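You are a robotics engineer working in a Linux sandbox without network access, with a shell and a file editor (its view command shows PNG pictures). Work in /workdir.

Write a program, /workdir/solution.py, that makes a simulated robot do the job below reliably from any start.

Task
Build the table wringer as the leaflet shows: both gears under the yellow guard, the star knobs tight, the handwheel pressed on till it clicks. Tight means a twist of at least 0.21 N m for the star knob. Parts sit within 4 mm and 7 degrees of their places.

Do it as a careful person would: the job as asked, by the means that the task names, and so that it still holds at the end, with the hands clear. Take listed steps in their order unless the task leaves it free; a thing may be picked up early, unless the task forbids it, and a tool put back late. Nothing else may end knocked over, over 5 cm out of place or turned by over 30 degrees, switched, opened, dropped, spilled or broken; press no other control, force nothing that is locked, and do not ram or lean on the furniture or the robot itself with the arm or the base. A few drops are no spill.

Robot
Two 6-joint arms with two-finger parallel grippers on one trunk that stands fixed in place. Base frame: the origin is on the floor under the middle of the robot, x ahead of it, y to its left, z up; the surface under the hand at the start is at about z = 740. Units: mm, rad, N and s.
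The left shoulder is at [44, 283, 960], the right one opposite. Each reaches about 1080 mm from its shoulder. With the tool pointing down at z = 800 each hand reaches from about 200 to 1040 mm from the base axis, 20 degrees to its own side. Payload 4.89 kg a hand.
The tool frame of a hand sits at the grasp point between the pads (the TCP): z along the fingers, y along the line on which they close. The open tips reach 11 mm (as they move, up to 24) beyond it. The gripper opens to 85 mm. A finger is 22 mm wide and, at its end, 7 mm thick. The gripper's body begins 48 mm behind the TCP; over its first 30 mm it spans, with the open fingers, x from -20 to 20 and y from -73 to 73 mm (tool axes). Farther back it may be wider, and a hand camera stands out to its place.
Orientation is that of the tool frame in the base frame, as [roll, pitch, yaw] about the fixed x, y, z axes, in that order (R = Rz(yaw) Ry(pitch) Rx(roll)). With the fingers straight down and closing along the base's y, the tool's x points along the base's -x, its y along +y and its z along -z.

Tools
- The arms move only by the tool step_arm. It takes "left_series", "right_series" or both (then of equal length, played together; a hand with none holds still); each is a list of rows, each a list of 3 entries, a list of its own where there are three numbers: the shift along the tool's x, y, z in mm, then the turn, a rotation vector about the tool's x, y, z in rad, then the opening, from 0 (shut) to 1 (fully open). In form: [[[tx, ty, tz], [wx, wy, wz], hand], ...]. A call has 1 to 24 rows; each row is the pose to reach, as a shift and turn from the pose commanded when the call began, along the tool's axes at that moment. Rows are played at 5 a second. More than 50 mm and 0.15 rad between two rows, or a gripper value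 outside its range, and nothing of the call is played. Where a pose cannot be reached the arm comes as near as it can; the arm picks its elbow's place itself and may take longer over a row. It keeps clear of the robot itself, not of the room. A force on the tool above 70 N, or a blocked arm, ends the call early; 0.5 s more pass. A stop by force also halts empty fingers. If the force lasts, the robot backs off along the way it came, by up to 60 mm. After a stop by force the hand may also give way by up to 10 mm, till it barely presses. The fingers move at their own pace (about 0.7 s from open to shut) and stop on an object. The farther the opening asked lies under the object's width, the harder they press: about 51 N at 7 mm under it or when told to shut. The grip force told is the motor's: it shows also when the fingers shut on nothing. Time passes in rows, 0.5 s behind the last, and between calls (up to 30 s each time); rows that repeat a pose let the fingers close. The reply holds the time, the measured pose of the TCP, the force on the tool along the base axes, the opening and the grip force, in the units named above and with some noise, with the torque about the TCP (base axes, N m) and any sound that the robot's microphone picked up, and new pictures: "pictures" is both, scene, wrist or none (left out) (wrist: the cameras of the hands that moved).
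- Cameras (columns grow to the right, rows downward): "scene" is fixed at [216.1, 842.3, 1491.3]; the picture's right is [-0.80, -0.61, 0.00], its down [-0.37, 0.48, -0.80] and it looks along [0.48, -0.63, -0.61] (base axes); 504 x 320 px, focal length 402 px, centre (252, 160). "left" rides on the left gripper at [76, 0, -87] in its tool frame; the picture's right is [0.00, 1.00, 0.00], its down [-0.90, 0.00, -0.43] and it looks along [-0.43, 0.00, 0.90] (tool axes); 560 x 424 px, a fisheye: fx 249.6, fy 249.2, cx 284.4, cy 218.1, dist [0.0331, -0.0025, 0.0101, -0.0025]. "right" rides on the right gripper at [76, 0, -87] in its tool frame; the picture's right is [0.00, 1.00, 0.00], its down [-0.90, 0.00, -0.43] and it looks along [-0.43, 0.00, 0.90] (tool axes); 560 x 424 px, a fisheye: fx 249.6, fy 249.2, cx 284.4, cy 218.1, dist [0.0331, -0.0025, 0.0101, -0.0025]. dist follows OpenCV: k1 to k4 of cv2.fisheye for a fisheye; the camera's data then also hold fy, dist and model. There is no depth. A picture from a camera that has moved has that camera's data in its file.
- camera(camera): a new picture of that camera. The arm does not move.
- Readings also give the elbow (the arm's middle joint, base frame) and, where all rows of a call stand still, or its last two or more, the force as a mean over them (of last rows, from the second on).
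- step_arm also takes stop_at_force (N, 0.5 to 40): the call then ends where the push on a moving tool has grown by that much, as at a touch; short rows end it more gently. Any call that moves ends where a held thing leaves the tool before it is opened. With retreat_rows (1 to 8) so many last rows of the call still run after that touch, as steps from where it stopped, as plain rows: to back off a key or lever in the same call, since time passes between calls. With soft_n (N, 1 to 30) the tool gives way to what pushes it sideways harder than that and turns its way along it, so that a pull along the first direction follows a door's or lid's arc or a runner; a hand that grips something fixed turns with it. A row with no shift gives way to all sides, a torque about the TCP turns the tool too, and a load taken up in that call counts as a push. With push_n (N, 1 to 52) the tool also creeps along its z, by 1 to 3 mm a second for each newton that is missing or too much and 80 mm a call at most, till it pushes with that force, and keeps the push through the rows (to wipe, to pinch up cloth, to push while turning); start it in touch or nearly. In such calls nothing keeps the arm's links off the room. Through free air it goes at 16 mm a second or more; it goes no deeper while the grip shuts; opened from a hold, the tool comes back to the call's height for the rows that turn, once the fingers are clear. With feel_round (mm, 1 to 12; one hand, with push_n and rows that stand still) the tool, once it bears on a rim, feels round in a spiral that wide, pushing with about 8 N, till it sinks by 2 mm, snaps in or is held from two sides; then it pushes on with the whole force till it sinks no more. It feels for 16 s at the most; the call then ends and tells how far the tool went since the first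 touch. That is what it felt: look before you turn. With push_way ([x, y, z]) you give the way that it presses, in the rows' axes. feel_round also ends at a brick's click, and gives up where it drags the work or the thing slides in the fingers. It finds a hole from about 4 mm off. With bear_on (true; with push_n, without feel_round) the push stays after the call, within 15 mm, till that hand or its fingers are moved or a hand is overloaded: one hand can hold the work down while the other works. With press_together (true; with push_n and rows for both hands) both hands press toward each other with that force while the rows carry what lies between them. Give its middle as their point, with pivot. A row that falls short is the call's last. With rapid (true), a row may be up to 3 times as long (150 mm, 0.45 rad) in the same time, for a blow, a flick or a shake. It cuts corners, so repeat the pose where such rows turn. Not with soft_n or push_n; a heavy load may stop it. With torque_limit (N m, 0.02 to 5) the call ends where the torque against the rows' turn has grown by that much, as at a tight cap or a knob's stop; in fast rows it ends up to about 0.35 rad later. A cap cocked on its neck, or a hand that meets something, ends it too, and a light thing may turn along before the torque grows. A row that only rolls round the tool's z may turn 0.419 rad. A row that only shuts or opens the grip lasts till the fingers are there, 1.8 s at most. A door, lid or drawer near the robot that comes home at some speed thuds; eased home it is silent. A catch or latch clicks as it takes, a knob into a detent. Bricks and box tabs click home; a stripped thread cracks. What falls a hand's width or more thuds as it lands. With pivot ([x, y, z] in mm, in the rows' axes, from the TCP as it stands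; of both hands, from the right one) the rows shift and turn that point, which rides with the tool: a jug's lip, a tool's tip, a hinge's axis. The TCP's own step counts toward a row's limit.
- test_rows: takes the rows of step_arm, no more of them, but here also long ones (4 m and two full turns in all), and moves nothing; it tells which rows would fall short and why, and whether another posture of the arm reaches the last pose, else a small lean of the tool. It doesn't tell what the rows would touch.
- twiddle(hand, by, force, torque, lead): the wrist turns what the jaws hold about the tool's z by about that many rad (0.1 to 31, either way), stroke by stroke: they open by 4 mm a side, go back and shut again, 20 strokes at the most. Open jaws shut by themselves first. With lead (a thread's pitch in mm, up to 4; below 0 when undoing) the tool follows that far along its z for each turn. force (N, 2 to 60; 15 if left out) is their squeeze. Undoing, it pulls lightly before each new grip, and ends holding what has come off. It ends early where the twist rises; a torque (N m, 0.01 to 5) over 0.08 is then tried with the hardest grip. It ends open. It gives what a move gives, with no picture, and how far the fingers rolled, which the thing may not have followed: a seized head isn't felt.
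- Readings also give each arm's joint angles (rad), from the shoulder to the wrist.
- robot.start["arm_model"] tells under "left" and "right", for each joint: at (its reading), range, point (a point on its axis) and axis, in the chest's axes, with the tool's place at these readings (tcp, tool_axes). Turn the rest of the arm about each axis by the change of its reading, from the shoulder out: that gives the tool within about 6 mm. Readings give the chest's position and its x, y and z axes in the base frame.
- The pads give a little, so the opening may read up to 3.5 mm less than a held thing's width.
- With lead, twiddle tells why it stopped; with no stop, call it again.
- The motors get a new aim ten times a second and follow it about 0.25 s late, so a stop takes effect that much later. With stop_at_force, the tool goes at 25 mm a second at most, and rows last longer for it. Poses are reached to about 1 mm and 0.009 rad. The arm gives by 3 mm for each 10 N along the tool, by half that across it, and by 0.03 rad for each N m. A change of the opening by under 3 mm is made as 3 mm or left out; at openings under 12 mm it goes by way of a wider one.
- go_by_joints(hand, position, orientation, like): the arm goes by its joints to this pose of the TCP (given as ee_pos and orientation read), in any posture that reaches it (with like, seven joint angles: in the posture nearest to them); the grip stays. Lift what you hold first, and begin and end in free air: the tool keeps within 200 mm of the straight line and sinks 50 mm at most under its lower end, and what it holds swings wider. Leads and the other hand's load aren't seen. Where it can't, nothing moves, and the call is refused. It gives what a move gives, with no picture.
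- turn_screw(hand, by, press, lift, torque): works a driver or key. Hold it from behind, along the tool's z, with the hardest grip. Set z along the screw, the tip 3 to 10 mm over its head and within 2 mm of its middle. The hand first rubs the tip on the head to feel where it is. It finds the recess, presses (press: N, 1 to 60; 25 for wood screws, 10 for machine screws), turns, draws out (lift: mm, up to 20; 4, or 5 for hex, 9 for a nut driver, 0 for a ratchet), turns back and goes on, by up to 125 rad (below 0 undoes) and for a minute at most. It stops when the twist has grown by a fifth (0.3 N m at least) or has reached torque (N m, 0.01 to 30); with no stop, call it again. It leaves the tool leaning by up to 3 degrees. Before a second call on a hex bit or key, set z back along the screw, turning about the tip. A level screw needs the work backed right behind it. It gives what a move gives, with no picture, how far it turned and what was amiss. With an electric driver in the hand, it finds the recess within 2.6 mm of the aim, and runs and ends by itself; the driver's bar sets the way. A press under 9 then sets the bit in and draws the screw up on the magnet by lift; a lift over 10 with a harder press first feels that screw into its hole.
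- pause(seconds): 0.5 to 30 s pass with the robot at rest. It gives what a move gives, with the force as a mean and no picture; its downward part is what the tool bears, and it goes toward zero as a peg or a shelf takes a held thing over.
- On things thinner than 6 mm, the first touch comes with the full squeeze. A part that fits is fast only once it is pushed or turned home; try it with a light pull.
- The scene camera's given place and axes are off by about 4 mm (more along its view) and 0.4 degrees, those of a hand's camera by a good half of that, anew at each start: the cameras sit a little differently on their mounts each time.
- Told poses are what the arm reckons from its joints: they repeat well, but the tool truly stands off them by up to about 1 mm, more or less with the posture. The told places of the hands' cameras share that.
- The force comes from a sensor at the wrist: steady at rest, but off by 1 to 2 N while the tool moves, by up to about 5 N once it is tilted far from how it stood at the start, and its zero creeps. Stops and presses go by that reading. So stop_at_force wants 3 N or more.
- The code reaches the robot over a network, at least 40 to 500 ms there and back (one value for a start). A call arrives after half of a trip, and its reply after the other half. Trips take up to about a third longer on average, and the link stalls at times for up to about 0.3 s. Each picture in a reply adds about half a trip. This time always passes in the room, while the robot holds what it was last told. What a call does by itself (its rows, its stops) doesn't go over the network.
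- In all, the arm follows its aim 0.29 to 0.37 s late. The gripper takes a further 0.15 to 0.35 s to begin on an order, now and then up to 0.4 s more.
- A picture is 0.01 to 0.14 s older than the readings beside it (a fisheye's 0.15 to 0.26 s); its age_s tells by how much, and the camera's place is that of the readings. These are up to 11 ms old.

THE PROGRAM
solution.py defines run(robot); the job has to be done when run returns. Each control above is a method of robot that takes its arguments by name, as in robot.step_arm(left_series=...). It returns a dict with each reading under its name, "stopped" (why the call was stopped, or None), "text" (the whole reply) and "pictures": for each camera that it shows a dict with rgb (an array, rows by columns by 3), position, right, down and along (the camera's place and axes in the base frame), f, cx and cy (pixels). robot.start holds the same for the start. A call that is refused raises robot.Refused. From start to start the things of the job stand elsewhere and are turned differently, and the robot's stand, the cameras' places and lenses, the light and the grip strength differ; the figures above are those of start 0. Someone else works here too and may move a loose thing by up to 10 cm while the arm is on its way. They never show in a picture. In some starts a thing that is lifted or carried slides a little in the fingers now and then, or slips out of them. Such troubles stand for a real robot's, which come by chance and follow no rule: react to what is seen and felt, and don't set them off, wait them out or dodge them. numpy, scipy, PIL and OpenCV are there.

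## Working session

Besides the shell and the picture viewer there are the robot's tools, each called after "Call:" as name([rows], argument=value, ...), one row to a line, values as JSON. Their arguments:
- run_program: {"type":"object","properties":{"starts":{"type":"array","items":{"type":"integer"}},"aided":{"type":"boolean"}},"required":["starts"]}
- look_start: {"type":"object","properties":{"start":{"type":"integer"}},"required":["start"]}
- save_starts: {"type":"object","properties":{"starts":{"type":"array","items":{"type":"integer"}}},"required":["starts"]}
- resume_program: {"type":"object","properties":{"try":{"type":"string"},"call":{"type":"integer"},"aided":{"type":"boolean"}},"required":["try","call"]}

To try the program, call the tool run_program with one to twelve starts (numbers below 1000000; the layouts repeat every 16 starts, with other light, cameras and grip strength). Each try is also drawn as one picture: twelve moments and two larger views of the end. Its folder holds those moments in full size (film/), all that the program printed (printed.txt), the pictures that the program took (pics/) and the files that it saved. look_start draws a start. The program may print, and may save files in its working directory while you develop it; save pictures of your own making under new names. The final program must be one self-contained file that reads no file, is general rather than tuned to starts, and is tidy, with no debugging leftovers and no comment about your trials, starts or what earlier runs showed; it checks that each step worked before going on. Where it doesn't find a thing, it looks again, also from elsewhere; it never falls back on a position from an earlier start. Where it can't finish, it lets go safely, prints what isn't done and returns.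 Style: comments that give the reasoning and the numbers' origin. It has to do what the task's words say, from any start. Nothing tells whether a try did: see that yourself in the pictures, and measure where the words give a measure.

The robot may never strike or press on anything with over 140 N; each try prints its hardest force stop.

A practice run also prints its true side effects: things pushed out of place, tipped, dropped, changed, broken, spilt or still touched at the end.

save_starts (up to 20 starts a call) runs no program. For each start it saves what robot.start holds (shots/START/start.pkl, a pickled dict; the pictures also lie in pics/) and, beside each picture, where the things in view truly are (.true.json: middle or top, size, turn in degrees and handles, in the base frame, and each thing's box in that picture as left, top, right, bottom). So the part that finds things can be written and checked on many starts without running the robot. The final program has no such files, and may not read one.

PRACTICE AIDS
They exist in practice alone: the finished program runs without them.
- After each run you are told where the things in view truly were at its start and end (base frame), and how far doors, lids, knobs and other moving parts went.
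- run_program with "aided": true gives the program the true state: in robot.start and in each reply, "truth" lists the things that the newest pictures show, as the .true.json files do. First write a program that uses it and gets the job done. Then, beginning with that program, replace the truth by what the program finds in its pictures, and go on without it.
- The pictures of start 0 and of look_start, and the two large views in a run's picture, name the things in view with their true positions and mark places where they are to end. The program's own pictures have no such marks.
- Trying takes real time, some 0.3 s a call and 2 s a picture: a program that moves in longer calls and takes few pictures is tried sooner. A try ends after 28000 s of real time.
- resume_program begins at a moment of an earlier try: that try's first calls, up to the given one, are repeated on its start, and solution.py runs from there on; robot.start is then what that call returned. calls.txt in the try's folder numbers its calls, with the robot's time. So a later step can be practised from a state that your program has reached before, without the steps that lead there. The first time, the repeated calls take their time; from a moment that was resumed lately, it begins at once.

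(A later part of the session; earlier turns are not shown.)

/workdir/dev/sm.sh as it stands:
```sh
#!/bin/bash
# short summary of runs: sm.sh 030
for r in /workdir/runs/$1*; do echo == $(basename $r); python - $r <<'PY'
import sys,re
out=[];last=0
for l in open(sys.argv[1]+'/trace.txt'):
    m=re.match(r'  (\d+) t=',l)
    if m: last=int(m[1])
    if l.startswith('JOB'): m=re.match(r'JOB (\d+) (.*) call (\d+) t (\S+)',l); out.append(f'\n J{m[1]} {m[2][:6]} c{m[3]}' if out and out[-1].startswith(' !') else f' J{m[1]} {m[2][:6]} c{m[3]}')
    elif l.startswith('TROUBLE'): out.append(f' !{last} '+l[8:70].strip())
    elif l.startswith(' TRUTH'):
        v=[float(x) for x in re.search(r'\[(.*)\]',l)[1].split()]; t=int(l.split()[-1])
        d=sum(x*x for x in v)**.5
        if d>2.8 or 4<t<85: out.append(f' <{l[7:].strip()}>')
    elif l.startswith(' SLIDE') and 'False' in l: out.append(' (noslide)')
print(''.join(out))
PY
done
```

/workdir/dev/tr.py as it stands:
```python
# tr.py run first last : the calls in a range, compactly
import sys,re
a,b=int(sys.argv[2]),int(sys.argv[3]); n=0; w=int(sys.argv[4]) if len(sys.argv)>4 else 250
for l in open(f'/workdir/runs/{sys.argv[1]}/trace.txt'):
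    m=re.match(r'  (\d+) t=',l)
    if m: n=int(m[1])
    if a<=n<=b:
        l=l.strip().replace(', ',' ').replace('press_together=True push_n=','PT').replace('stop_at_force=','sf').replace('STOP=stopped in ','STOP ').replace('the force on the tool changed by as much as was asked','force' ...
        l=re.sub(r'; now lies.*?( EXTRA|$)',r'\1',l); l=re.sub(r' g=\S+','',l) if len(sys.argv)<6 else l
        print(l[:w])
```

Call:
run_program(starts=[33,35,36,37,38,39,40,41], aided=true)

```text
start 33: the program ran to its end; ended at 961 s after 443 calls; force stops 0; side effects: none; picture: runs/030_start33/film.png
truly, at the start (base frame, mm): wringer frame middle [947.0, 87.0, 827.0], turned -84.0 degrees; drip pan middle [911.0, 349.0, 748.0], turned -2.0 degrees; bronze bearing block middle [858.0, 614.0, 750.0], turned 127.0 degrees; black pressure block middle [738.0, -425.0, 754.0], turned -90.0 degrees; red spring middle [884.0, 274.0, 750.0], turned 158.0 degrees; bronze bearing block middle [682.0, 223.0, 750.0], turned -94.0 degrees; black pressure block middle [870.0, -148.0, 754.0], turned -165.0 degrees; red spring middle [801.0, 285.0, 750.0], turned -180.0 degrees; cream roller middle [796.0, 14.0, 766.0], turned 5.0 degrees; blue roller middle [731.0, 23.0, 766.0], turned 5.0 degrees; feed board middle [1024.0, -293.0, 756.0], turned -35.0 degrees; feed board middle [972.0, -367.0, 756.0], turned -35.0 degrees; yellow gear guard middle [782.0, 209.0, 784.0], turned 115.0 degrees; top bar middle [956.0, 475.0, 746.0], turned 6.0 degrees; star knob middle [737.0, 307.0, 749.0], turned 77.0 degrees; star knob middle [778.0, 480.0, 749.0], turned -175.0 degrees
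truly, at the end (base frame, mm): wringer frame middle [927.0, 87.0, 827.0], turned -89.0 degrees; drip pan middle [927.0, 73.0, 762.0], turned 90.0 degrees; bronze bearing block middle [929.0, -44.0, 786.0], turned 91.0 degrees; black pressure block middle [928.0, -43.0, 863.0], turned -89.0 degrees; red spring middle [924.0, 190.0, 879.0], turned 160.0 degrees; bronze bearing block middle [925.0, 187.0, 786.0], turned -88.0 degrees; black pressure block middle [925.0, 187.0, 864.0], turned -89.0 degrees; cream roller middle [926.0, 69.0, 804.0], turned 1.0 degrees; blue roller middle [927.0, 83.0, 840.0], turned 1.0 degrees; feed board middle [1024.0, -293.0, 756.0], turned -35.0 degrees; feed board middle [972.0, -367.0, 756.0], turned -35.0 degrees; yellow gear guard middle [925.0, 213.0, 822.0], turned -89.0 degrees; top bar middle [927.0, 73.0, 896.0], turned -89.0 degrees; star knob middle [946.0, 187.0, 911.0], turned 96.0 degrees; star knob middle [907.0, -43.0, 911.0], turned -152.0 degrees; red handwheel middle [798.0, -261.0, 793.0], turned -167.0 degrees
Trouble: the fingers missed the bronze block
Trouble: no grip brings a feed board to its place
Trouble: no grip brings a feed board to its place
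Trouble: no grip brings a feed board to its place
Trouble: no grip brings a feed board to its place
Trouble: no grip brings a feed board to its place
Not done: far feed board call 442
jobs done 15 of 19

start 35: the program ran to its end; ended at 1056 s after 468 calls; force stops 0; side effects: none; picture: runs/030_start35/film.png
truly, at the start (base frame, mm): wringer frame middle [923.0, 6.0, 827.0], turned -107.0 degrees; drip pan middle [1007.0, 275.0, 748.0], turned 177.0 degrees; bronze bearing block middle [654.0, 156.0, 750.0], turned 164.0 degrees; black pressure block middle [958.0, -236.0, 754.0], turned -141.0 degrees; red spring middle [709.0, 497.0, 750.0], turned 7.0 degrees; bronze bearing block middle [653.0, 348.0, 750.0], turned -42.0 degrees; black pressure block middle [635.0, -380.0, 754.0], turned 153.0 degrees; red spring middle [716.0, 262.0, 750.0], turned -119.0 degrees; cream roller middle [726.0, -39.0, 766.0], turned -1.0 degrees; blue roller middle [662.0, -24.0, 766.0], turned -1.0 degrees; feed board middle [773.0, -365.0, 756.0], turned 27.0 degrees; feed board middle [813.0, -445.0, 756.0], turned 27.0 degrees; yellow gear guard middle [860.0, 215.0, 784.0], turned -137.0 degrees; top bar middle [908.0, 398.0, 746.0], turned 2.0 degrees; star knob middle [725.0, 435.0, 749.0], turned -20.0 degrees; star knob middle [855.0, 543.0, 749.0], turned 5.0 degrees
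truly, at the end (base frame, mm): wringer frame middle [864.0, 13.0, 827.0], turned -94.0 degrees; drip pan middle [862.0, -2.0, 762.0], turned 86.0 degrees; black pressure block middle [856.0, -117.0, 863.0], turned -94.0 degrees; bronze bearing block middle [870.0, 112.0, 786.0], turned -93.0 degrees; black pressure block middle [870.0, 112.0, 863.0], turned 86.0 degrees; red spring middle [857.0, -117.0, 878.0], turned -147.0 degrees; cream roller middle [862.0, -4.0, 804.0], turned -4.0 degrees; blue roller middle [864.0, 8.0, 840.0], turned -4.0 degrees; feed board middle [926.0, -7.0, 818.0], turned 86.0 degrees; feed board middle [800.0, 1.0, 818.0], turned 86.0 degrees; yellow gear guard middle [872.0, 138.0, 822.0], turned -94.0 degrees; top bar middle [863.0, -2.0, 896.0], turned -93.0 degrees; star knob middle [892.0, 111.0, 911.0], turned -9.0 degrees; star knob middle [834.0, -116.0, 911.0], turned -14.0 degrees; red handwheel middle [852.0, -163.0, 804.0], turned -4.0 degrees; board rest middle [793.0, -405.0, 746.0], turned -63.0 degrees
jobs done 19 of 19

start 36: the program ran to its end; ended at 1128 s after 474 calls; force stops 0; side effects: none; picture: runs/030_start36/film.png
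truly, at the start (base frame, mm): wringer frame middle [895.0, 31.0, 827.0], turned -99.0 degrees; drip pan middle [961.0, 342.0, 748.0], turned 177.0 degrees; bronze bearing block middle [735.0, 399.0, 750.0], turned 171.0 degrees; black pressure block middle [630.0, -407.0, 754.0], turned -43.0 degrees; red spring middle [733.0, 256.0, 750.0], turned 53.0 degrees; bronze bearing block middle [814.0, 340.0, 750.0], turned -141.0 degrees; black pressure block middle [701.0, -410.0, 754.0], turned 72.0 degrees; red spring middle [649.0, 347.0, 750.0], turned -118.0 degrees; cream roller middle [729.0, 39.0, 766.0], turned 10.0 degrees; blue roller middle [663.0, 42.0, 766.0], turned 10.0 degrees; feed board middle [896.0, -251.0, 756.0], turned 20.0 degrees; feed board middle [927.0, -335.0, 756.0], turned 20.0 degrees; yellow gear guard middle [809.0, 265.0, 784.0], turned 151.0 degrees; top bar middle [781.0, 526.0, 746.0], turned 26.0 degrees; star knob middle [669.0, 260.0, 749.0], turned -27.0 degrees; star knob middle [1014.0, 415.0, 749.0], turned -14.0 degrees
truly, at the end (base frame, mm): wringer frame middle [871.0, 61.0, 827.0], turned -93.0 degrees; drip pan middle [869.0, 45.0, 762.0], turned 87.0 degrees; black pressure block middle [863.0, -69.0, 863.0], turned -93.0 degrees; red spring middle [862.0, -69.0, 879.0], turned 20.0 degrees; bronze bearing block middle [877.0, 161.0, 786.0], turned -93.0 degrees; black pressure block middle [877.0, 161.0, 863.0], turned 87.0 degrees; cream roller middle [869.0, 44.0, 804.0], turned -3.0 degrees; blue roller middle [871.0, 58.0, 840.0], turned -3.0 degrees; feed board middle [933.0, 42.0, 818.0], turned 87.0 degrees; feed board middle [806.0, 49.0, 818.0], turned -93.0 degrees; yellow gear guard middle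 [877.0, 187.0, 822.0], turned -93.0 degrees; top bar middle [869.0, 45.0, 896.0], turned -93.0 degrees; star knob middle [898.0, 159.0, 911.0], turned -2.0 degrees; star knob middle [842.0, -68.0, 911.0], turned -21.0 degrees; red handwheel middle [861.0, -115.0, 804.0], turned -3.0 degrees
jobs done 19 of 19

start 37: the program ran to its end; ended at 420 s after 209 calls; force stops 0; side effects: none; picture: runs/030_start37/film.png
truly, at the start (base frame, mm): wringer frame middle [989.0, -66.0, 827.0], turned -99.0 degrees; drip pan middle [969.0, 232.0, 748.0], turned 18.0 degrees; bronze bearing block middle [850.0, -30.0, 750.0], turned 38.0 degrees; black pressure block middle [846.0, -152.0, 754.0], turned 94.0 degrees; red spring middle [862.0, 120.0, 750.0], turned -12.0 degrees; bronze bearing block middle [725.0, 402.0, 750.0], turned 169.0 degrees; black pressure block middle [733.0, -419.0, 754.0], turned 34.0 degrees; red spring middle [957.0, 124.0, 750.0], turned -35.0 degrees; cream roller middle [765.0, -4.0, 766.0], turned -11.0 degrees; blue roller middle [704.0, 21.0, 766.0], turned -11.0 degrees; feed board middle [957.0, -347.0, 756.0], turned -9.0 degrees; feed board middle [943.0, -436.0, 756.0], turned -9.0 degrees; yellow gear guard middle [804.0, 453.0, 784.0], turned 109.0 degrees; top bar middle [915.0, 360.0, 746.0], turned -4.0 degrees; star knob middle [693.0, 214.0, 749.0], turned 23.0 degrees; star knob middle [668.0, 408.0, 749.0], turned -34.0 degrees
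truly, at the end (base frame, mm): wringer frame middle [903.0, 115.0, 827.0], turned -93.0 degrees; drip pan middle [948.0, 421.0, 748.0], turned -5.0 degrees; bronze bearing block middle [895.0, -15.0, 786.0], turned 86.0 degrees; black pressure block middle [823.0, -185.0, 754.0], turned 105.0 degrees; red spring middle [757.0, 264.0, 750.0], turned 0.0 degrees; bronze bearing block middle [908.0, 215.0, 786.0], turned 88.0 degrees; black pressure block middle [733.0, -419.0, 754.0], turned 34.0 degrees; red spring middle [759.0, 204.0, 750.0], turned 24.0 degrees; cream roller middle [765.0, -4.0, 766.0], turned -11.0 degrees; blue roller middle [704.0, 21.0, 766.0], turned -11.0 degrees; feed board middle [957.0, -347.0, 756.0], turned -9.0 degrees; feed board middle [943.0, -436.0, 756.0], turned -9.0 degrees; yellow gear guard middle [804.0, 453.0, 784.0], turned 109.0 degrees; top bar middle [915.0, 360.0, 746.0], turned -4.0 degrees; star knob middle [693.0, 214.0, 749.0], turned 23.0 degrees; star knob middle [668.0, 408.0, 749.0], turned -34.0 degrees
Trouble: the drip pan slipped out of the hand
Trouble: no grip brings a drip pan to its place
Trouble: no grip brings a drip pan to its place
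Trouble: no grip brings a drip pan to its place
Trouble: no grip brings a drip pan to its place
Not done: drip pan call 208
jobs done 4 of 19

start 38: the program ran to its end; ended at 1060 s after 521 calls; force stops 0; side effects: none; picture: runs/030_start38/film.png
truly, at the start (base frame, mm): wringer frame middle [928.0, 6.0, 827.0], turned -77.0 degrees; drip pan middle [817.0, 352.0, 748.0], turned -6.0 degrees; bronze bearing block middle [774.0, 523.0, 750.0], turned 114.0 degrees; black pressure block middle [651.0, -454.0, 754.0], turned -123.0 degrees; red spring middle [655.0, 257.0, 750.0], turned 24.0 degrees; bronze bearing block middle [703.0, 251.0, 750.0], turned -155.0 degrees; black pressure block middle [728.0, -377.0, 754.0], turned 114.0 degrees; red spring middle [1022.0, 196.0, 750.0], turned -163.0 degrees; cream roller middle [731.0, 26.0, 766.0], turned 11.0 degrees; blue roller middle [666.0, 27.0, 766.0], turned 11.0 degrees; feed board middle [922.0, -310.0, 756.0], turned -9.0 degrees; feed board middle [908.0, -399.0, 756.0], turned -9.0 degrees; yellow gear guard middle [943.0, 267.0, 784.0], turned -28.0 degrees; top bar middle [749.0, 441.0, 746.0], turned 2.0 degrees; star knob middle [871.0, 589.0, 749.0], turned 140.0 degrees; star knob middle [684.0, 522.0, 749.0], turned 58.0 degrees
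truly, at the end (base frame, mm): wringer frame middle [864.0, 89.0, 827.0], turned -91.0 degrees; drip pan middle [864.0, 73.0, 762.0], turned 90.0 degrees; bronze bearing block middle [865.0, 189.0, 786.0], turned 90.0 degrees; black pressure block middle [866.0, 189.0, 863.0], turned -91.0 degrees; red spring middle [867.0, 189.0, 878.0], turned 33.0 degrees; bronze bearing block middle [864.0, -41.0, 786.0], turned 89.0 degrees; black pressure block middle [863.0, -41.0, 863.0], turned 89.0 degrees; red spring middle [863.0, -41.0, 878.0], turned -142.0 degrees; cream roller middle [865.0, 72.0, 804.0], turned -1.0 degrees; blue roller middle [864.0, 85.0, 840.0], turned -1.0 degrees; feed board middle [927.0, 72.0, 818.0], turned 89.0 degrees; feed board middle [801.0, 74.0, 818.0], turned 89.0 degrees; yellow gear guard middle [865.0, 214.0, 822.0], turned -91.0 degrees; top bar middle [865.0, 73.0, 896.0], turned -91.0 degrees; star knob middle [842.0, -41.0, 911.0], turned 113.0 degrees; star knob middle [887.0, 188.0, 911.0], turned 44.0 degrees
Trouble: the star knob does not sit in the hand as it should
Trouble: the handwheel slipped out of the hand
jobs done 19 of 19

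start 39: the program ran to its end; ended at 1323 s after 570 calls; force stops 0; side effects: none; picture: runs/030_start39/film.png
truly, at the start (base frame, mm): wringer frame middle [867.0, -55.0, 827.0], turned 87.0 degrees; drip pan middle [876.0, 312.0, 748.0], turned 5.0 degrees; bronze bearing block middle [636.0, 258.0, 750.0], turned -104.0 degrees; black pressure block middle [744.0, -562.0, 754.0], turned 48.0 degrees; red spring middle [673.0, 176.0, 750.0], turned 24.0 degrees; bronze bearing block middle [923.0, 514.0, 750.0], turned 169.0 degrees; black pressure block middle [619.0, -312.0, 754.0], turned 172.0 degrees; red spring middle [649.0, 433.0, 750.0], turned -147.0 degrees; cream roller middle [734.0, -8.0, 766.0], turned -2.0 degrees; blue roller middle [670.0, 8.0, 766.0], turned -2.0 degrees; feed board middle [905.0, -348.0, 756.0], turned -3.0 degrees; feed board middle [901.0, -438.0, 756.0], turned -3.0 degrees; yellow gear guard middle [989.0, 229.0, 784.0], turned -128.0 degrees; top bar middle [851.0, 409.0, 746.0], turned -2.0 degrees; star knob middle [759.0, 543.0, 749.0], turned -58.0 degrees; star knob middle [809.0, 237.0, 749.0], turned -84.0 degrees
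truly, at the end (base frame, mm): wringer frame middle [858.0, 7.0, 827.0], turned 89.0 degrees; drip pan middle [859.0, 22.0, 762.0], turned 89.0 degrees; black pressure block middle [855.0, -94.0, 863.0], turned 89.0 degrees; red spring middle [859.0, 136.0, 879.0], turned 53.0 degrees; bronze bearing block middle [861.0, 136.0, 786.0], turned 89.0 degrees; black pressure block middle [860.0, 136.0, 863.0], turned -91.0 degrees; red spring middle [854.0, -94.0, 878.0], turned -164.0 degrees; cream roller middle [858.0, 23.0, 804.0], turned -1.0 degrees; blue roller middle [859.0, 10.0, 840.0], turned -1.0 degrees; feed board middle [795.0, 23.0, 818.0], turned 89.0 degrees; feed board middle [921.0, 20.0, 818.0], turned 89.0 degrees; yellow gear guard middle [855.0, -119.0, 822.0], turned 89.0 degrees; top bar middle [859.0, 22.0, 896.0], turned -91.0 degrees; star knob middle [882.0, 136.0, 911.0], turned -52.0 degrees; star knob middle [834.0, -93.0, 911.0], turned -63.0 degrees; red handwheel middle [862.0, 183.0, 804.0], turned -1.0 degrees
Trouble: the spring slipped out of the hand
Trouble: the spring does not go in
jobs done 19 of 19

start 40: the program ran to its end; ended at 522 s after 230 calls; force stops 0; side effects: none; picture: runs/030_start40/film.png
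truly, at the start (base frame, mm): wringer frame middle [960.0, -125.0, 827.0], turned -85.0 degrees; drip pan middle [968.0, 266.0, 748.0], turned 7.0 degrees; bronze bearing block middle [747.0, 459.0, 750.0], turned -167.0 degrees; black pressure block middle [743.0, -379.0, 754.0], turned 82.0 degrees; red spring middle [887.0, 485.0, 750.0], turned 50.0 degrees; bronze bearing block middle [806.0, 223.0, 750.0], turned 28.0 degrees; black pressure block middle [771.0, -551.0, 754.0], turned 99.0 degrees; red spring middle [707.0, 192.0, 750.0], turned 12.0 degrees; cream roller middle [787.0, 4.0, 766.0], turned 2.0 degrees; blue roller middle [722.0, 15.0, 766.0], turned 2.0 degrees; feed board middle [911.0, -351.0, 756.0], turned 3.0 degrees; feed board middle [916.0, -441.0, 756.0], turned 3.0 degrees; yellow gear guard middle [811.0, 286.0, 784.0], turned -106.0 degrees; top bar middle [894.0, 372.0, 746.0], turned -3.0 degrees; star knob middle [882.0, 180.0, 749.0], turned -120.0 degrees; star knob middle [698.0, 284.0, 749.0], turned 59.0 degrees
truly, at the end (base frame, mm): wringer frame middle [906.0, 39.0, 827.0], turned -88.0 degrees; drip pan middle [946.0, 266.0, 748.0], turned 15.0 degrees; bronze bearing block middle [902.0, 139.0, 786.0], turned 92.0 degrees; black pressure block middle [743.0, -379.0, 754.0], turned 82.0 degrees; red spring middle [887.0, 485.0, 750.0], turned 50.0 degrees; bronze bearing block middle [912.0, -91.0, 786.0], turned -88.0 degrees; black pressure block middle [771.0, -551.0, 754.0], turned 99.0 degrees; red spring middle [707.0, 192.0, 750.0], turned 12.0 degrees; cream roller middle [787.0, 4.0, 766.0], turned 2.0 degrees; blue roller middle [722.0, 15.0, 766.0], turned 2.0 degrees; feed board middle [911.0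, -351.0, 756.0], turned 3.0 degrees; feed board middle [916.0, -441.0, 756.0], turned 3.0 degrees; yellow gear guard middle [811.0, 286.0, 784.0], turned -106.0 degrees; top bar middle [894.0, 372.0, 746.0], turned -3.0 degrees; star knob middle [707.0, 355.0, 749.0], turned -105.0 degrees; star knob middle [698.0, 284.0, 749.0], turned 59.0 degrees
Trouble: no free way for the left arm
Trouble: no free way for the left arm
Trouble: no free way for the left arm
Trouble: no free way for the left arm
Trouble: no free way for the left arm
Not done: drip pan call 223
jobs done 4 of 19

start 41: the program ran to its end; ended at 1081 s after 496 calls; force stops 0; side effects: none; picture: runs/030_start41/film.png
truly, at the start (base frame, mm): wringer frame middle [855.0, -108.0, 827.0], turned -94.0 degrees; drip pan middle [896.0, 275.0, 748.0], turned 174.0 degrees; bronze bearing block middle [891.0, 489.0, 750.0], turned 100.0 degrees; black pressure block middle [694.0, -294.0, 754.0], turned 77.0 degrees; red spring middle [768.0, 292.0, 750.0], turned -49.0 degrees; bronze bearing block middle [867.0, 100.0, 750.0], turned 18.0 degrees; black pressure block middle [801.0, -625.0, 754.0], turned -155.0 degrees; red spring middle [702.0, 374.0, 750.0], turned -154.0 degrees; cream roller middle [708.0, -64.0, 766.0], turned -6.0 degrees; blue roller middle [645.0, -44.0, 766.0], turned -6.0 degrees; feed board middle [971.0, -397.0, 756.0], turned 10.0 degrees; feed board middle [986.0, -486.0, 756.0], turned 10.0 degrees; yellow gear guard middle [776.0, 159.0, 784.0], turned -91.0 degrees; top bar middle [860.0, 377.0, 746.0], turned 0.0 degrees; star knob middle [755.0, 219.0, 749.0], turned 46.0 degrees; star knob middle [680.0, 147.0, 749.0], turned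 -154.0 degrees
truly, at the end (base frame, mm): wringer frame middle [840.0, -38.0, 827.0], turned -92.0 degrees; drip pan middle [839.0, -52.0, 762.0], turned -92.0 degrees; black pressure block middle [844.0, 62.0, 863.0], turned 88.0 degrees; red spring middle [836.0, -168.0, 879.0], turned -97.0 degrees; black pressure block middle [836.0, -168.0, 863.0], turned -92.0 degrees; cream roller middle [838.0, -54.0, 804.0], turned -2.0 degrees; blue roller middle [840.0, -41.0, 840.0], turned -2.0 degrees; feed board middle [902.0, -55.0, 818.0], turned 88.0 degrees; feed board middle [776.0, -51.0, 818.0], turned 88.0 degrees; yellow gear guard middle [844.0, 88.0, 822.0], turned -92.0 degrees; top bar middle [839.0, -52.0, 896.0], turned -92.0 degrees; star knob middle [814.0, -167.0, 911.0], turned 47.0 degrees; star knob middle [864.0, 62.0, 911.0], turned -125.0 degrees; red handwheel middle [833.0, -213.0, 804.0], turned -2.0 degrees; wheel stand middle [771.0, -359.0, 752.0], turned -82.0 degrees
jobs done 19 of 19
```

```bash
cd /workdir/dev; ./sm.sh 030; grep -h 'TRUTH drip' ../runs/030*/trace.txt; grep -h STATION ../runs/030*/trace.txt
```

```text
== 030_start33
 J0 findin c0 J1 placin c41 J2 bronze c53 !61 the fingers missed the bronze block
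 J3 bronze c86 J4 drip p c101 J5 cream  c131 J6 blue r c151 J7 black  c165 <black pressure block [ 0.25 -0.56  1.91] tilt 5> J8 black  c193 J9 spring c208 <red spring [-0.81 -1.09  1.38] tilt 6> J10 spring c224 J11 guard c238 J12 top ba c254 J13 star k c269 J14 star k c330 J15 far fe c402 !401 no grip brings a feed board to its place !411 no grip brings a feed board to its place !421 no grip brings a feed board to its place !431 no grip brings a feed board to its place !441 no grip brings a feed board to its place
== 030_start35
 J0 findin c0 J1 placin c42 J2 bronze c54 J3 bronze c69 J4 drip p c83 J5 cream  c114 J6 blue r c129 J7 black  c144 J8 black  c160 J9 spring c175 J10 spring c191 J11 guard c208 J12 top ba c223 J13 star k c237 J14 star k c301 J15 far fe c362 J16 near f c402 J17 handwh c440 J18 pressi c454
== 030_start36
 J0 findin c0 J1 placin c41 J2 bronze c53 J3 bronze c68 J4 drip p c82 J5 cream  c100 (noslide) J6 blue r c133 J7 black  c147 J8 black  c163 J9 spring c177 J10 spring c193 J11 guard c210 J12 top ba c227 J13 star k c242 J14 star k c306 J15 far fe c366 J16 near f c407 J17 handwh c445 J18 pressi c459
== 030_start37
 J0 findin c0 J1 placin c45 J2 bronze c121 J3 bronze c137 J4 drip p c153 !161 the drip pan slipped out of the hand !177 no grip brings a drip pan to its place !187 no grip brings a drip pan to its place !197 no grip brings a drip pan to its place !207 no grip brings a drip pan to its place
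== 030_start38
 J0 findin c0 J1 placin c41 J2 bronze c65 J3 bronze c81 J4 drip p c98 J5 cream  c115 J6 blue r c135 J7 black  c149 J8 black  c165 J9 spring c180 J10 spring c196 J11 guard c213 J12 top ba c228 J13 star k c244 !251 the star knob does not sit in the hand as it should
 J14 star k c332 <star knob [-2.54  2.91 -0.32] tilt 0> J15 far fe c390 J16 near f c431 J17 handwh c470 !477 the handwheel slipped out of the hand <red handwheel [ 0.59  2.54 -2.36] tilt 93> J18 pressi c507
== 030_start39
 J0 findin c0 J1 placin c46 J2 bronze c58 J3 bronze c73 J4 drip p c87 J5 cream  c104 J6 blue r c120 J7 black  c141 J8 black  c157 J9 spring c174 !182 the spring slipped out of the hand
 J10 spring c213 (noslide) (noslide) (noslide) !245 the spring does not go in
 J11 guard c276 J12 top ba c306 J13 star k c322 J14 star k c383 J15 far fe c460 J16 near f c500 J17 handwh c538 J18 pressi c554
== 030_start40
 J0 findin c0 J1 placin c40 J2 bronze c64 J3 bronze c79 J4 drip p c107 !127 no free way for the left arm !151 no free way for the left arm !175 no free way for the left arm !199 no free way for the left arm !223 no free way for the left arm
== 030_start41
 J0 findin c0 J1 placin c40 J2 bronze c64 J3 bronze c79 J4 drip p c107 J5 cream  c126 J6 blue r c141 J7 black  c157 J8 black  c171 J9 spring c187 J10 spring c202 J11 guard c219 J12 top ba c235 J13 star k c250 J14 star k c307 J15 far fe c392 J16 near f c430 J17 handwh c469 J18 pressi c483
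 TRUTH drip pan [-0.24 -0.2  -0.01] tilt 0
 TRUTH drip pan [0.15 0.32 0.14] tilt 0
 TRUTH drip pan [-0.21  0.03  0.39] tilt 0
 TRUTH drip pan [-0.91 -0.47  0.11] tilt 0
 TRUTH drip pan [ 1.7  -0.55  0.05] tilt 0
 TRUTH drip pan [-0.2   0.36  0.36] tilt 0
 STATION [948.0, 71.8, 740.0, -0.0, 0.0, -84.2] -> [920.0, 75.0, 740.0, 0.0, 0.0, -90.0] clear []
 STATION [917.8, -9.1, 740.0, -0.0, 0.0, -107.1] -> [850.0, 0.0, 740.0, 0.0, 0.0, -90.0] clear []
 STATION [891.8, 15.7, 740.0, -0.0, 0.0, -99.3] -> [860.0, 50.0, 740.0, 0.0, 0.0, -90.0] clear []
 STATION [986.2, -81.9, 740.0, -0.0, 0.0, -99.4] -> [900.0, 100.0, 740.0, 0.0, 0.0, -90.0] clear ['spring', 'spring', 'bronze block', 'black block', 'drip pan']
 STATION [931.0, -10.7, 740.0, -0.0, -0.0, -77.0] -> [860.0, 75.0, 740.0, 0.0, 0.0, -90.0] clear ['guard']
 STATION [867.7, -41.2, 740.0, 0.0, 0.0, 86.4] -> [860.0, 25.0, 740.0, 0.0, 0.0, 90.0] clear []
 STATION [962.0, -139.6, 740.0, 0.0, 0.0, -85.5] -> [910.0, 25.0, 740.0, 0.0, 0.0, -85.5] clear ['star knob']
 STATION [854.1, -122.9, 740.0, -0.0, -0.0, -94.4] -> [840.0, -50.0, 740.0, 0.0, 0.0, -90.0] clear ['bronze block']
```

```bash
cd /workdir/dev; echo 37; python tr.py 030_start37 153 177 200 | grep -v views_from; echo 40; python tr.py 030_start40 107 128 200; echo 39; python tr.py 030_start39 174 184 200;  python tr.py 030_start39 213 276 220 | grep -v -e views_from -e park
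```

```text
37
154 t=303.9 travel<park r17 p=[520.1 -499.7 1039.8] f=[0.7 -0.2 0.2] o=36.3
155 t=307.6 travel<take l14 p=[979.6 444.9 827.3] f=[-0.5 0.7 0.1] o=67.2
FIT take drip pan [156] 0.73 d=[1.0 1.1 0.2 0.0 -0.0 0.5]
157 t=308.9 take<take l2 p=[988.5 445.7 790.1] f=[-0.2 0.9 0.3] o=67.2
158 t=310.8 take<take l2 sf10 p=[991.9 445.8 763.6] f=[-0.5 0.3 -0.6] o=67.2
159 t=313.0 grip<take l1 p=[991.6 445.5 763.8] f=[-0.9 0.1 -0.2] o=56.1
160 t=314.3 take<take l3 p=[991.9 445.5 803.6] f=[-0.9 0.5 -1.8] o=56.1
161 t=319.0 travel<bring_over l20 p=[941.5 359.2 954.6] f=[-0.1 0.0 -0.5] o=48.0 STOP row 9 (left hand): the held thing left the tool; is now the measured one EXTRA={'heard': 'thud'}
TROUBLE the drip pan slipped out of the hand
162 t=320.3 grip<let_go l1 p=[941.5 359.5 954.5] f=[-0.5 -0.4 -0.4] o=60.0
163 t=321.9 let_go<free_hands l4 p=[932.0 362.3 1018.8] f=[-1.2 0.2 0.3] o=60.0
164 t=324.8 travel<park l11 p=[519.8 499.8 1040.2] f=[0.3 0.5 0.2] o=60.0
169 t=333.1 travel<park l11 p=[519.9 499.9 1040.4] f=[-0.3 0.0 -0.4] o=85.2
174 t=344.0 travel<park r11 p=[520.6 -500.6 1039.6] f=[0.6 -0.1 0.4] o=84.9
FOUND drip pan [947.5 420.2 740.0 -0.0 -0.0 175.5] views 6
TROUBLE no grip brings a drip pan to its place
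40
108 t=259.8 travel<park r15 p=[521.2 -501.0 1041.1] f=[0.4 -0.2 0.0] o=36.4
109 t=263.9 travel<take l15 p=[955.4 263.4 829.9] f=[0.3 -0.3 0.5] o=67.2
FIT take drip pan [110] 0.66 d=[0.3 2.7 -0.2 0.0 0.0 0.3]
111 t=265.8 take<take l3 p=[961.6 268.7 789.2] f=[0.0 -0.2 0.8] o=67.5
112 t=267.6 take<take l2 sf10 p=[965.3 267.6 764.4] f=[-0.3 -0.3 0.5] o=67.2
113 t=269.2 grip<take l1 p=[965.5 267.4 764.7] f=[-0.1 -0.2 0.3] o=56.0
114 t=270.5 take<take l2 p=[965.6 267.8 804.2] f=[-0.3 -0.3 -1.0] o=56.0
115 t=271.7 travel<set_down l1 p=[944.0 265.6 805.1] f=[0.3 -0.2 -1.2] o=56.0
FIT sight_load drip pan [116] 0.58 d=[0.2 1.0 -2.3 0.1 0.2 -0.0]
117 t=273.8 lower<set_down l2 p=[942.1 264.6 779.7] f=[0.4 -0.3 -0.6] o=56.0
118 t=275.5 lower<set_down l4 sf5 p=[942.7 264.0 764.8] f=[0.5 -0.2 0.2] o=56.0
119 t=277.0 grip<let_go l1 p=[942.6 263.7 763.8] f=[0.1 -0.8 0.1] o=68.0
120 t=278.8 let_go<set_down l4 p=[931.7 261.2 827.8] f=[-0.1 -0.3 0.6] o=68.3
MOVE drip pan left cost 3.5 from [948.0 266.4 740.0 0.0 0.0 15.0] to [906.4 23.4 754.1 0.0 0.0 -87.9] leans 20 20 skew 0
121 t=284.6 travel<take l20 p=[938.5 263.2 826.3] f=[0.3 -1.1 0.1] o=68.0
122 t=287.1 travel<take l8 p=[941.1 264.6 826.0] f=[0.1 -1.6 0.0] o=68.0
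FIT take drip pan [123] 0.68 d=[-3.2 -0.7 0.0 0.0 0.0 0.7]
124 t=288.8 take<take l2 p=[950.2 266.2 789.6] f=[0.0 -1.7 0.0] o=68.3
125 t=290.7 take<take l2 sf10 p=[959.1 269.1 765.4] f=[0.2 -1.9 0.2] o=68.0
126 t=292.4 grip<take l1 p=[958.9 269.3 765.5] f=[-0.5 -1.4 1.5] o=56.0
127 t=293.9 take<take l3 p=[959.4 269.0 805.4] f=[0.4 -1.6 -1.1] o=56.0
TROUBLE no free way for the left arm
128 t=295.8 travel<free_hands l1 p=[958.9 268.4 805.5] f=[0.1 -1.5 -1.3] o=56.0
39
175 t=431.0 travel<park l13 p=[519.1 499.5 1039.1] f=[0.2 -0.2 0.0] o=37.1
176 t=435.9 travel<take r20 p=[672.9 176.3 831.9] f=[-0.2 0.3 -0.4] o=28.1
FIT take spring [177] 0.81 d=[-2.7 1.2 -0.0 -0.0 0.0 -0.1]
178 t=437.4 take<take r2 p=[672.3 176.0 792.9] f=[0.1 0.2 -0.3] o=28.1
179 t=439.2 take<take r2 sf10 p=[671.8 175.7 768.9] f=[0.1 0.4 -0.1] o=28.1
180 t=440.9 grip<take r1 p=[671.9 175.6 768.9] f=[0.0 0.4 0.1] o=17.6
181 t=442.2 take<take r2 p=[672.1 175.8 809.4] f=[-0.3 0.2 -1.2] o=17.6
182 t=444.3 travel<bring_over r15 p=[773.6 55.1 896.1] f=[-0.2 0.6 -0.8] o=7.9 STOP row 7 (right hand): the held thing left the tool; is now the measured one
TROUBLE the spring slipped out of the hand
183 t=445.7 grip<let_go r1 p=[773.7 55.0 896.2] f=[-0.3 0.7 -0.8] o=20.2
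184 t=447.4 let_go<free_hands r4 p=[773.2 55.9 961.0] f=[-0.1 0.5 -0.5] o=20.2
214 t=524.6 travel<take l8 p=[740.7 101.4 832.3] f=[0.0 -1.9 0.1] o=29.5
FIT take spring [215] 0.80 d=[-0.7 -0.0 0.0 0.0 0.0 0.0]
216 t=526.3 take<take l3 p=[753.4 101.7 794.4] f=[-0.6 -1.3 0.0] o=29.5
217 t=528.1 take<take l2 sf10 p=[762.1 100.6 771.3] f=[-3.4 -1.5 1.5] o=29.5
218 t=529.8 grip<take l1 p=[762.0 100.7 771.0] f=[-4.5 -1.2 0.7] o=18.0
219 t=531.3 take<take l3 p=[762.4 101.3 811.0] f=[0.4 -1.5 -0.6] o=18.0
220 t=534.0 travel<bring_over l9 p=[856.1 136.6 954.4] f=[0.3 -1.3 -0.1] o=18.0
FIT sight_load spring [221] 0.45 d=[0.0 0.1 0.2 -0.0 0.2 0.0]
FIT measure frame [221] 0.72 d=[0.2 2.0 -0.0 0.0 -0.0 0.1]
222 t=535.5 slide_in<enter l1 p=[844.9 136.7 959.8] f=[0.7 -1.4 -0.8] o=18.0
223 t=536.6 slide_in<enter l1 p=[846.2 136.7 953.9] f=[0.7 -1.6 -0.4] o=18.0
224 t=539.2 slide_in<enter l6 sf10 p=[846.0 136.3 920.1] f=[0.5 -0.9 -0.1] o=18.0 STOP row 6 (left hand): force
225 t=548.8 push<slide_in l2 push_n=10 feel_round=4 p=[850.9 136.1 911.9] f=[0.3 -1.7 -0.4] o=17.6 STOP row 2 (left hand): it sank and bears again or is held from two sides; is now the measured one EXTRA={'the left tool 
226 t=550.4 slide_in<enter l1 sf10 p=[852.2 136.0 910.2] f=[0.5 -1.7 1.9] o=17.6 STOP row 1 (left hand): force
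227 t=556.6 push<slide_in l2 push_n=10 feel_round=4 p=[857.7 134.6 909.6] f=[-1.1 -1.3 0.3] o=17.6 STOP row 2 (left hand): it sank and bears again or is held from two sides; is now the measured one EXTRA={'the left tool 
228 t=558.6 slide_in<enter l6 p=[857.9 135.2 959.5] f=[0.3 -1.7 -0.8] o=17.6
SLIDE spring False [12.7 -1.0 54.6 0.1 -0.2 0.9]
229 t=559.6 enter<insert l1 p=[857.9 135.1 959.6] f=[0.2 -1.7 -0.9] o=17.6
230 t=560.7 travel<bring_over l1 p=[845.1 136.9 960.2] f=[0.1 -1.9 -0.8] o=17.6
FIT sight_load spring [231] 0.39 d=[-0.2 0.0 -0.1 0.0 -0.1 0.0]
FIT measure frame [231] 0.70 d=[-0.1 0.7 -0.0 0.0 -0.0 0.1]
232 t=562.2 slide_in<enter l1 p=[837.9 136.8 963.3] f=[0.9 -0.6 -1.5] o=17.6
233 t=563.2 slide_in<enter l1 p=[838.0 136.8 958.0] f=[0.6 -1.5 -0.4] o=17.6
234 t=565.8 slide_in<enter l6 sf10 p=[838.5 136.9 926.8] f=[1.4 -1.0 0.7] o=17.3 STOP row 6 (left hand): force
235 t=571.5 push<slide_in l2 push_n=10 feel_round=4 p=[838.8 136.7 926.8] f=[-0.3 -1.1 1.1] o=17.3 STOP row 2 (left hand): it sank and bears again or is held from two sides; is now the measured one EXTRA={'the left tool 
236 t=573.1 slide_in<enter l4 p=[838.6 136.5 963.1] f=[-0.2 -1.4 -1.3] o=17.3
SLIDE spring False [0.5 0.1 54.4 0.3 0.5 0.4]
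237 t=574.1 enter<insert l1 p=[838.6 136.5 963.2] f=[-0.3 -1.5 -1.4] o=17.3
238 t=575.1 travel<bring_over l1 p=[838.5 136.5 963.6] f=[0.2 -1.4 -1.4] o=17.3
FIT sight_load spring [239] 0.58 d=[0.3 0.1 0.4 0.0 -0.2 0.0]
FIT measure frame [239] 0.71 d=[-0.1 0.1 -0.1 0.0 -0.0 0.0]
240 t=576.6 slide_in<enter l1 p=[837.1 137.3 963.7] f=[0.5 -2.1 -1.0] o=17.3
241 t=577.7 slide_in<enter l1 p=[837.8 136.1 957.1] f=[0.3 -1.2 -0.7] o=17.3
242 t=580.2 slide_in<enter l6 sf10 p=[838.2 136.8 926.8] f=[1.2 -1.7 0.4] o=17.3 STOP row 6 (left hand): force
243 t=597.6 push<slide_in l2 push_n=10 feel_round=4 p=[837.0 137.2 926.1] f=[14.5 -5.9 3.2] o=17.3 EXTRA={'the left tool went since the first touch': [-1.1 0.5 -0.5]}
244 t=599.3 slide_in<enter l4 p=[833.0 138.7 959.3] f=[0.3 -1.5 -0.9] o=17.3
SLIDE spring False [-3.6 1.2 51.7 -0.4 -1.3 -1.2]
245 t=600.3 enter<insert l1 p=[833.1 138.7 959.3] f=[0.5 -1.7 -1.1] o=17.3
TROUBLE the spring does not go in
246 t=602.5 travel<free_hands l6 p=[747.1 101.4 819.7] f=[0.4 -1.6 -1.0] o=17.3
247 t=603.8 lower<free_hands l2 p=[747.0 101.4 791.4] f=[0.7 -1.1 -0.6] o=17.3
248 t=605.5 lower<free_hands l4 sf5 p=[747.6 100.5 774.5] f=[0.4 -1.6 -0.3] o=17.3
249 t=607.1 grip<let_go l1 p=[747.5 100.5 774.4] f=[0.4 -1.6 -0.1] o=29.2
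250 t=608.7 let_go<free_hands l4 p=[730.0 101.2 837.2] f=[-0.1 -1.2 -1.3] o=29.2
FOUND spring [739.4 103.2 740.0 -0.0 0.0 28.8] views 4
MOVE spring left cost 1.6 from [739.4 103.2 740.0 -0.0 0.0 28.8] to [859.3 136.2 869.0 0.0 -0.0 88.8] leans 10 10 skew 0
262 t=639.6 travel<take l13 p=[730.1 116.3 831.5] f=[0.3 -1.3 -0.7] o=28.1
FIT take spring [263] 0.83 d=[0.1 -1.7 0.0 0.0 -0.0 0.1]
264 t=641.1 take<take l2 p=[737.7 108.5 795.2] f=[0.5 -1.4 -1.2] o=28.1
265 t=643.0 take<take l2 sf10 p=[738.2 104.0 770.2] f=[0.3 -1.4 -0.9] o=28.1
266 t=644.6 grip<take l1 p=[738.3 104.1 770.1] f=[0.4 -1.4 -0.9] o=18.0
267 t=646.0 take<take l3 p=[738.1 104.5 809.6] f=[0.1 -1.3 -1.3] o=18.0
268 t=649.5 travel<bring_over l12 p=[855.3 135.8 955.3] f=[-0.1 -1.4 0.0] o=18.0
FIT sight_load spring [269] 0.52 d=[-0.1 0.3 -0.4 -0.1 0.0 -0.0]
FIT measure frame [269] 0.78 d=[0.4 -0.5 -0.3 0.0 -0.0 -0.4]
270 t=651.4 slide_in<enter l3 p=[863.6 136.4 955.0] f=[0.3 0.0 -0.5] o=18.0
271 t=652.4 slide_in<enter l1 p=[862.6 136.4 948.4] f=[0.5 -0.5 0.3] o=18.0
272 t=655.2 slide_in<enter l6 sf10 p=[863.3 136.5 909.3] f=[0.7 -0.3 1.4] o=18.0 STOP row 6 (left hand): force
273 t=658.3 push<slide_in l2 push_n=10 feel_round=4 p=[864.5 136.0 900.3] f=[0.6 0.0 1.1] o=18.0 STOP row 2 (left hand): it sank and bears again or is held from two sides; is now the measured one EXTRA={'the left tool we
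SLIDE spring True [-0.5 -1.8 0.8 -0.5 0.1 -0.0]
274 t=659.8 grip<let_go l1 p=[864.6 136.1 899.5] f=[0.3 -0.5 -0.3] o=29.5
275 t=661.0 let_go<insert l2 p=[868.1 136.3 934.5] f=[-0.2 -0.4 -0.7] o=29.5
FIT check_seat spring [276] 0.86 d=[-0.3 2.5 -0.3 -0.0 -0.0 -0.0]
TRUTH red spring [-0.51  1.52 -0.49] tilt 4
JOB 11 guard call 276 t 661.0 cpu 68
MOVE guard left cost 2.5 from [988.8 227.3 740.0 -0.0 -0.0 -129.0] to [716.6 223.0 740.0 0.0 -0.0 15.0] leans 30 30 skew 0
```

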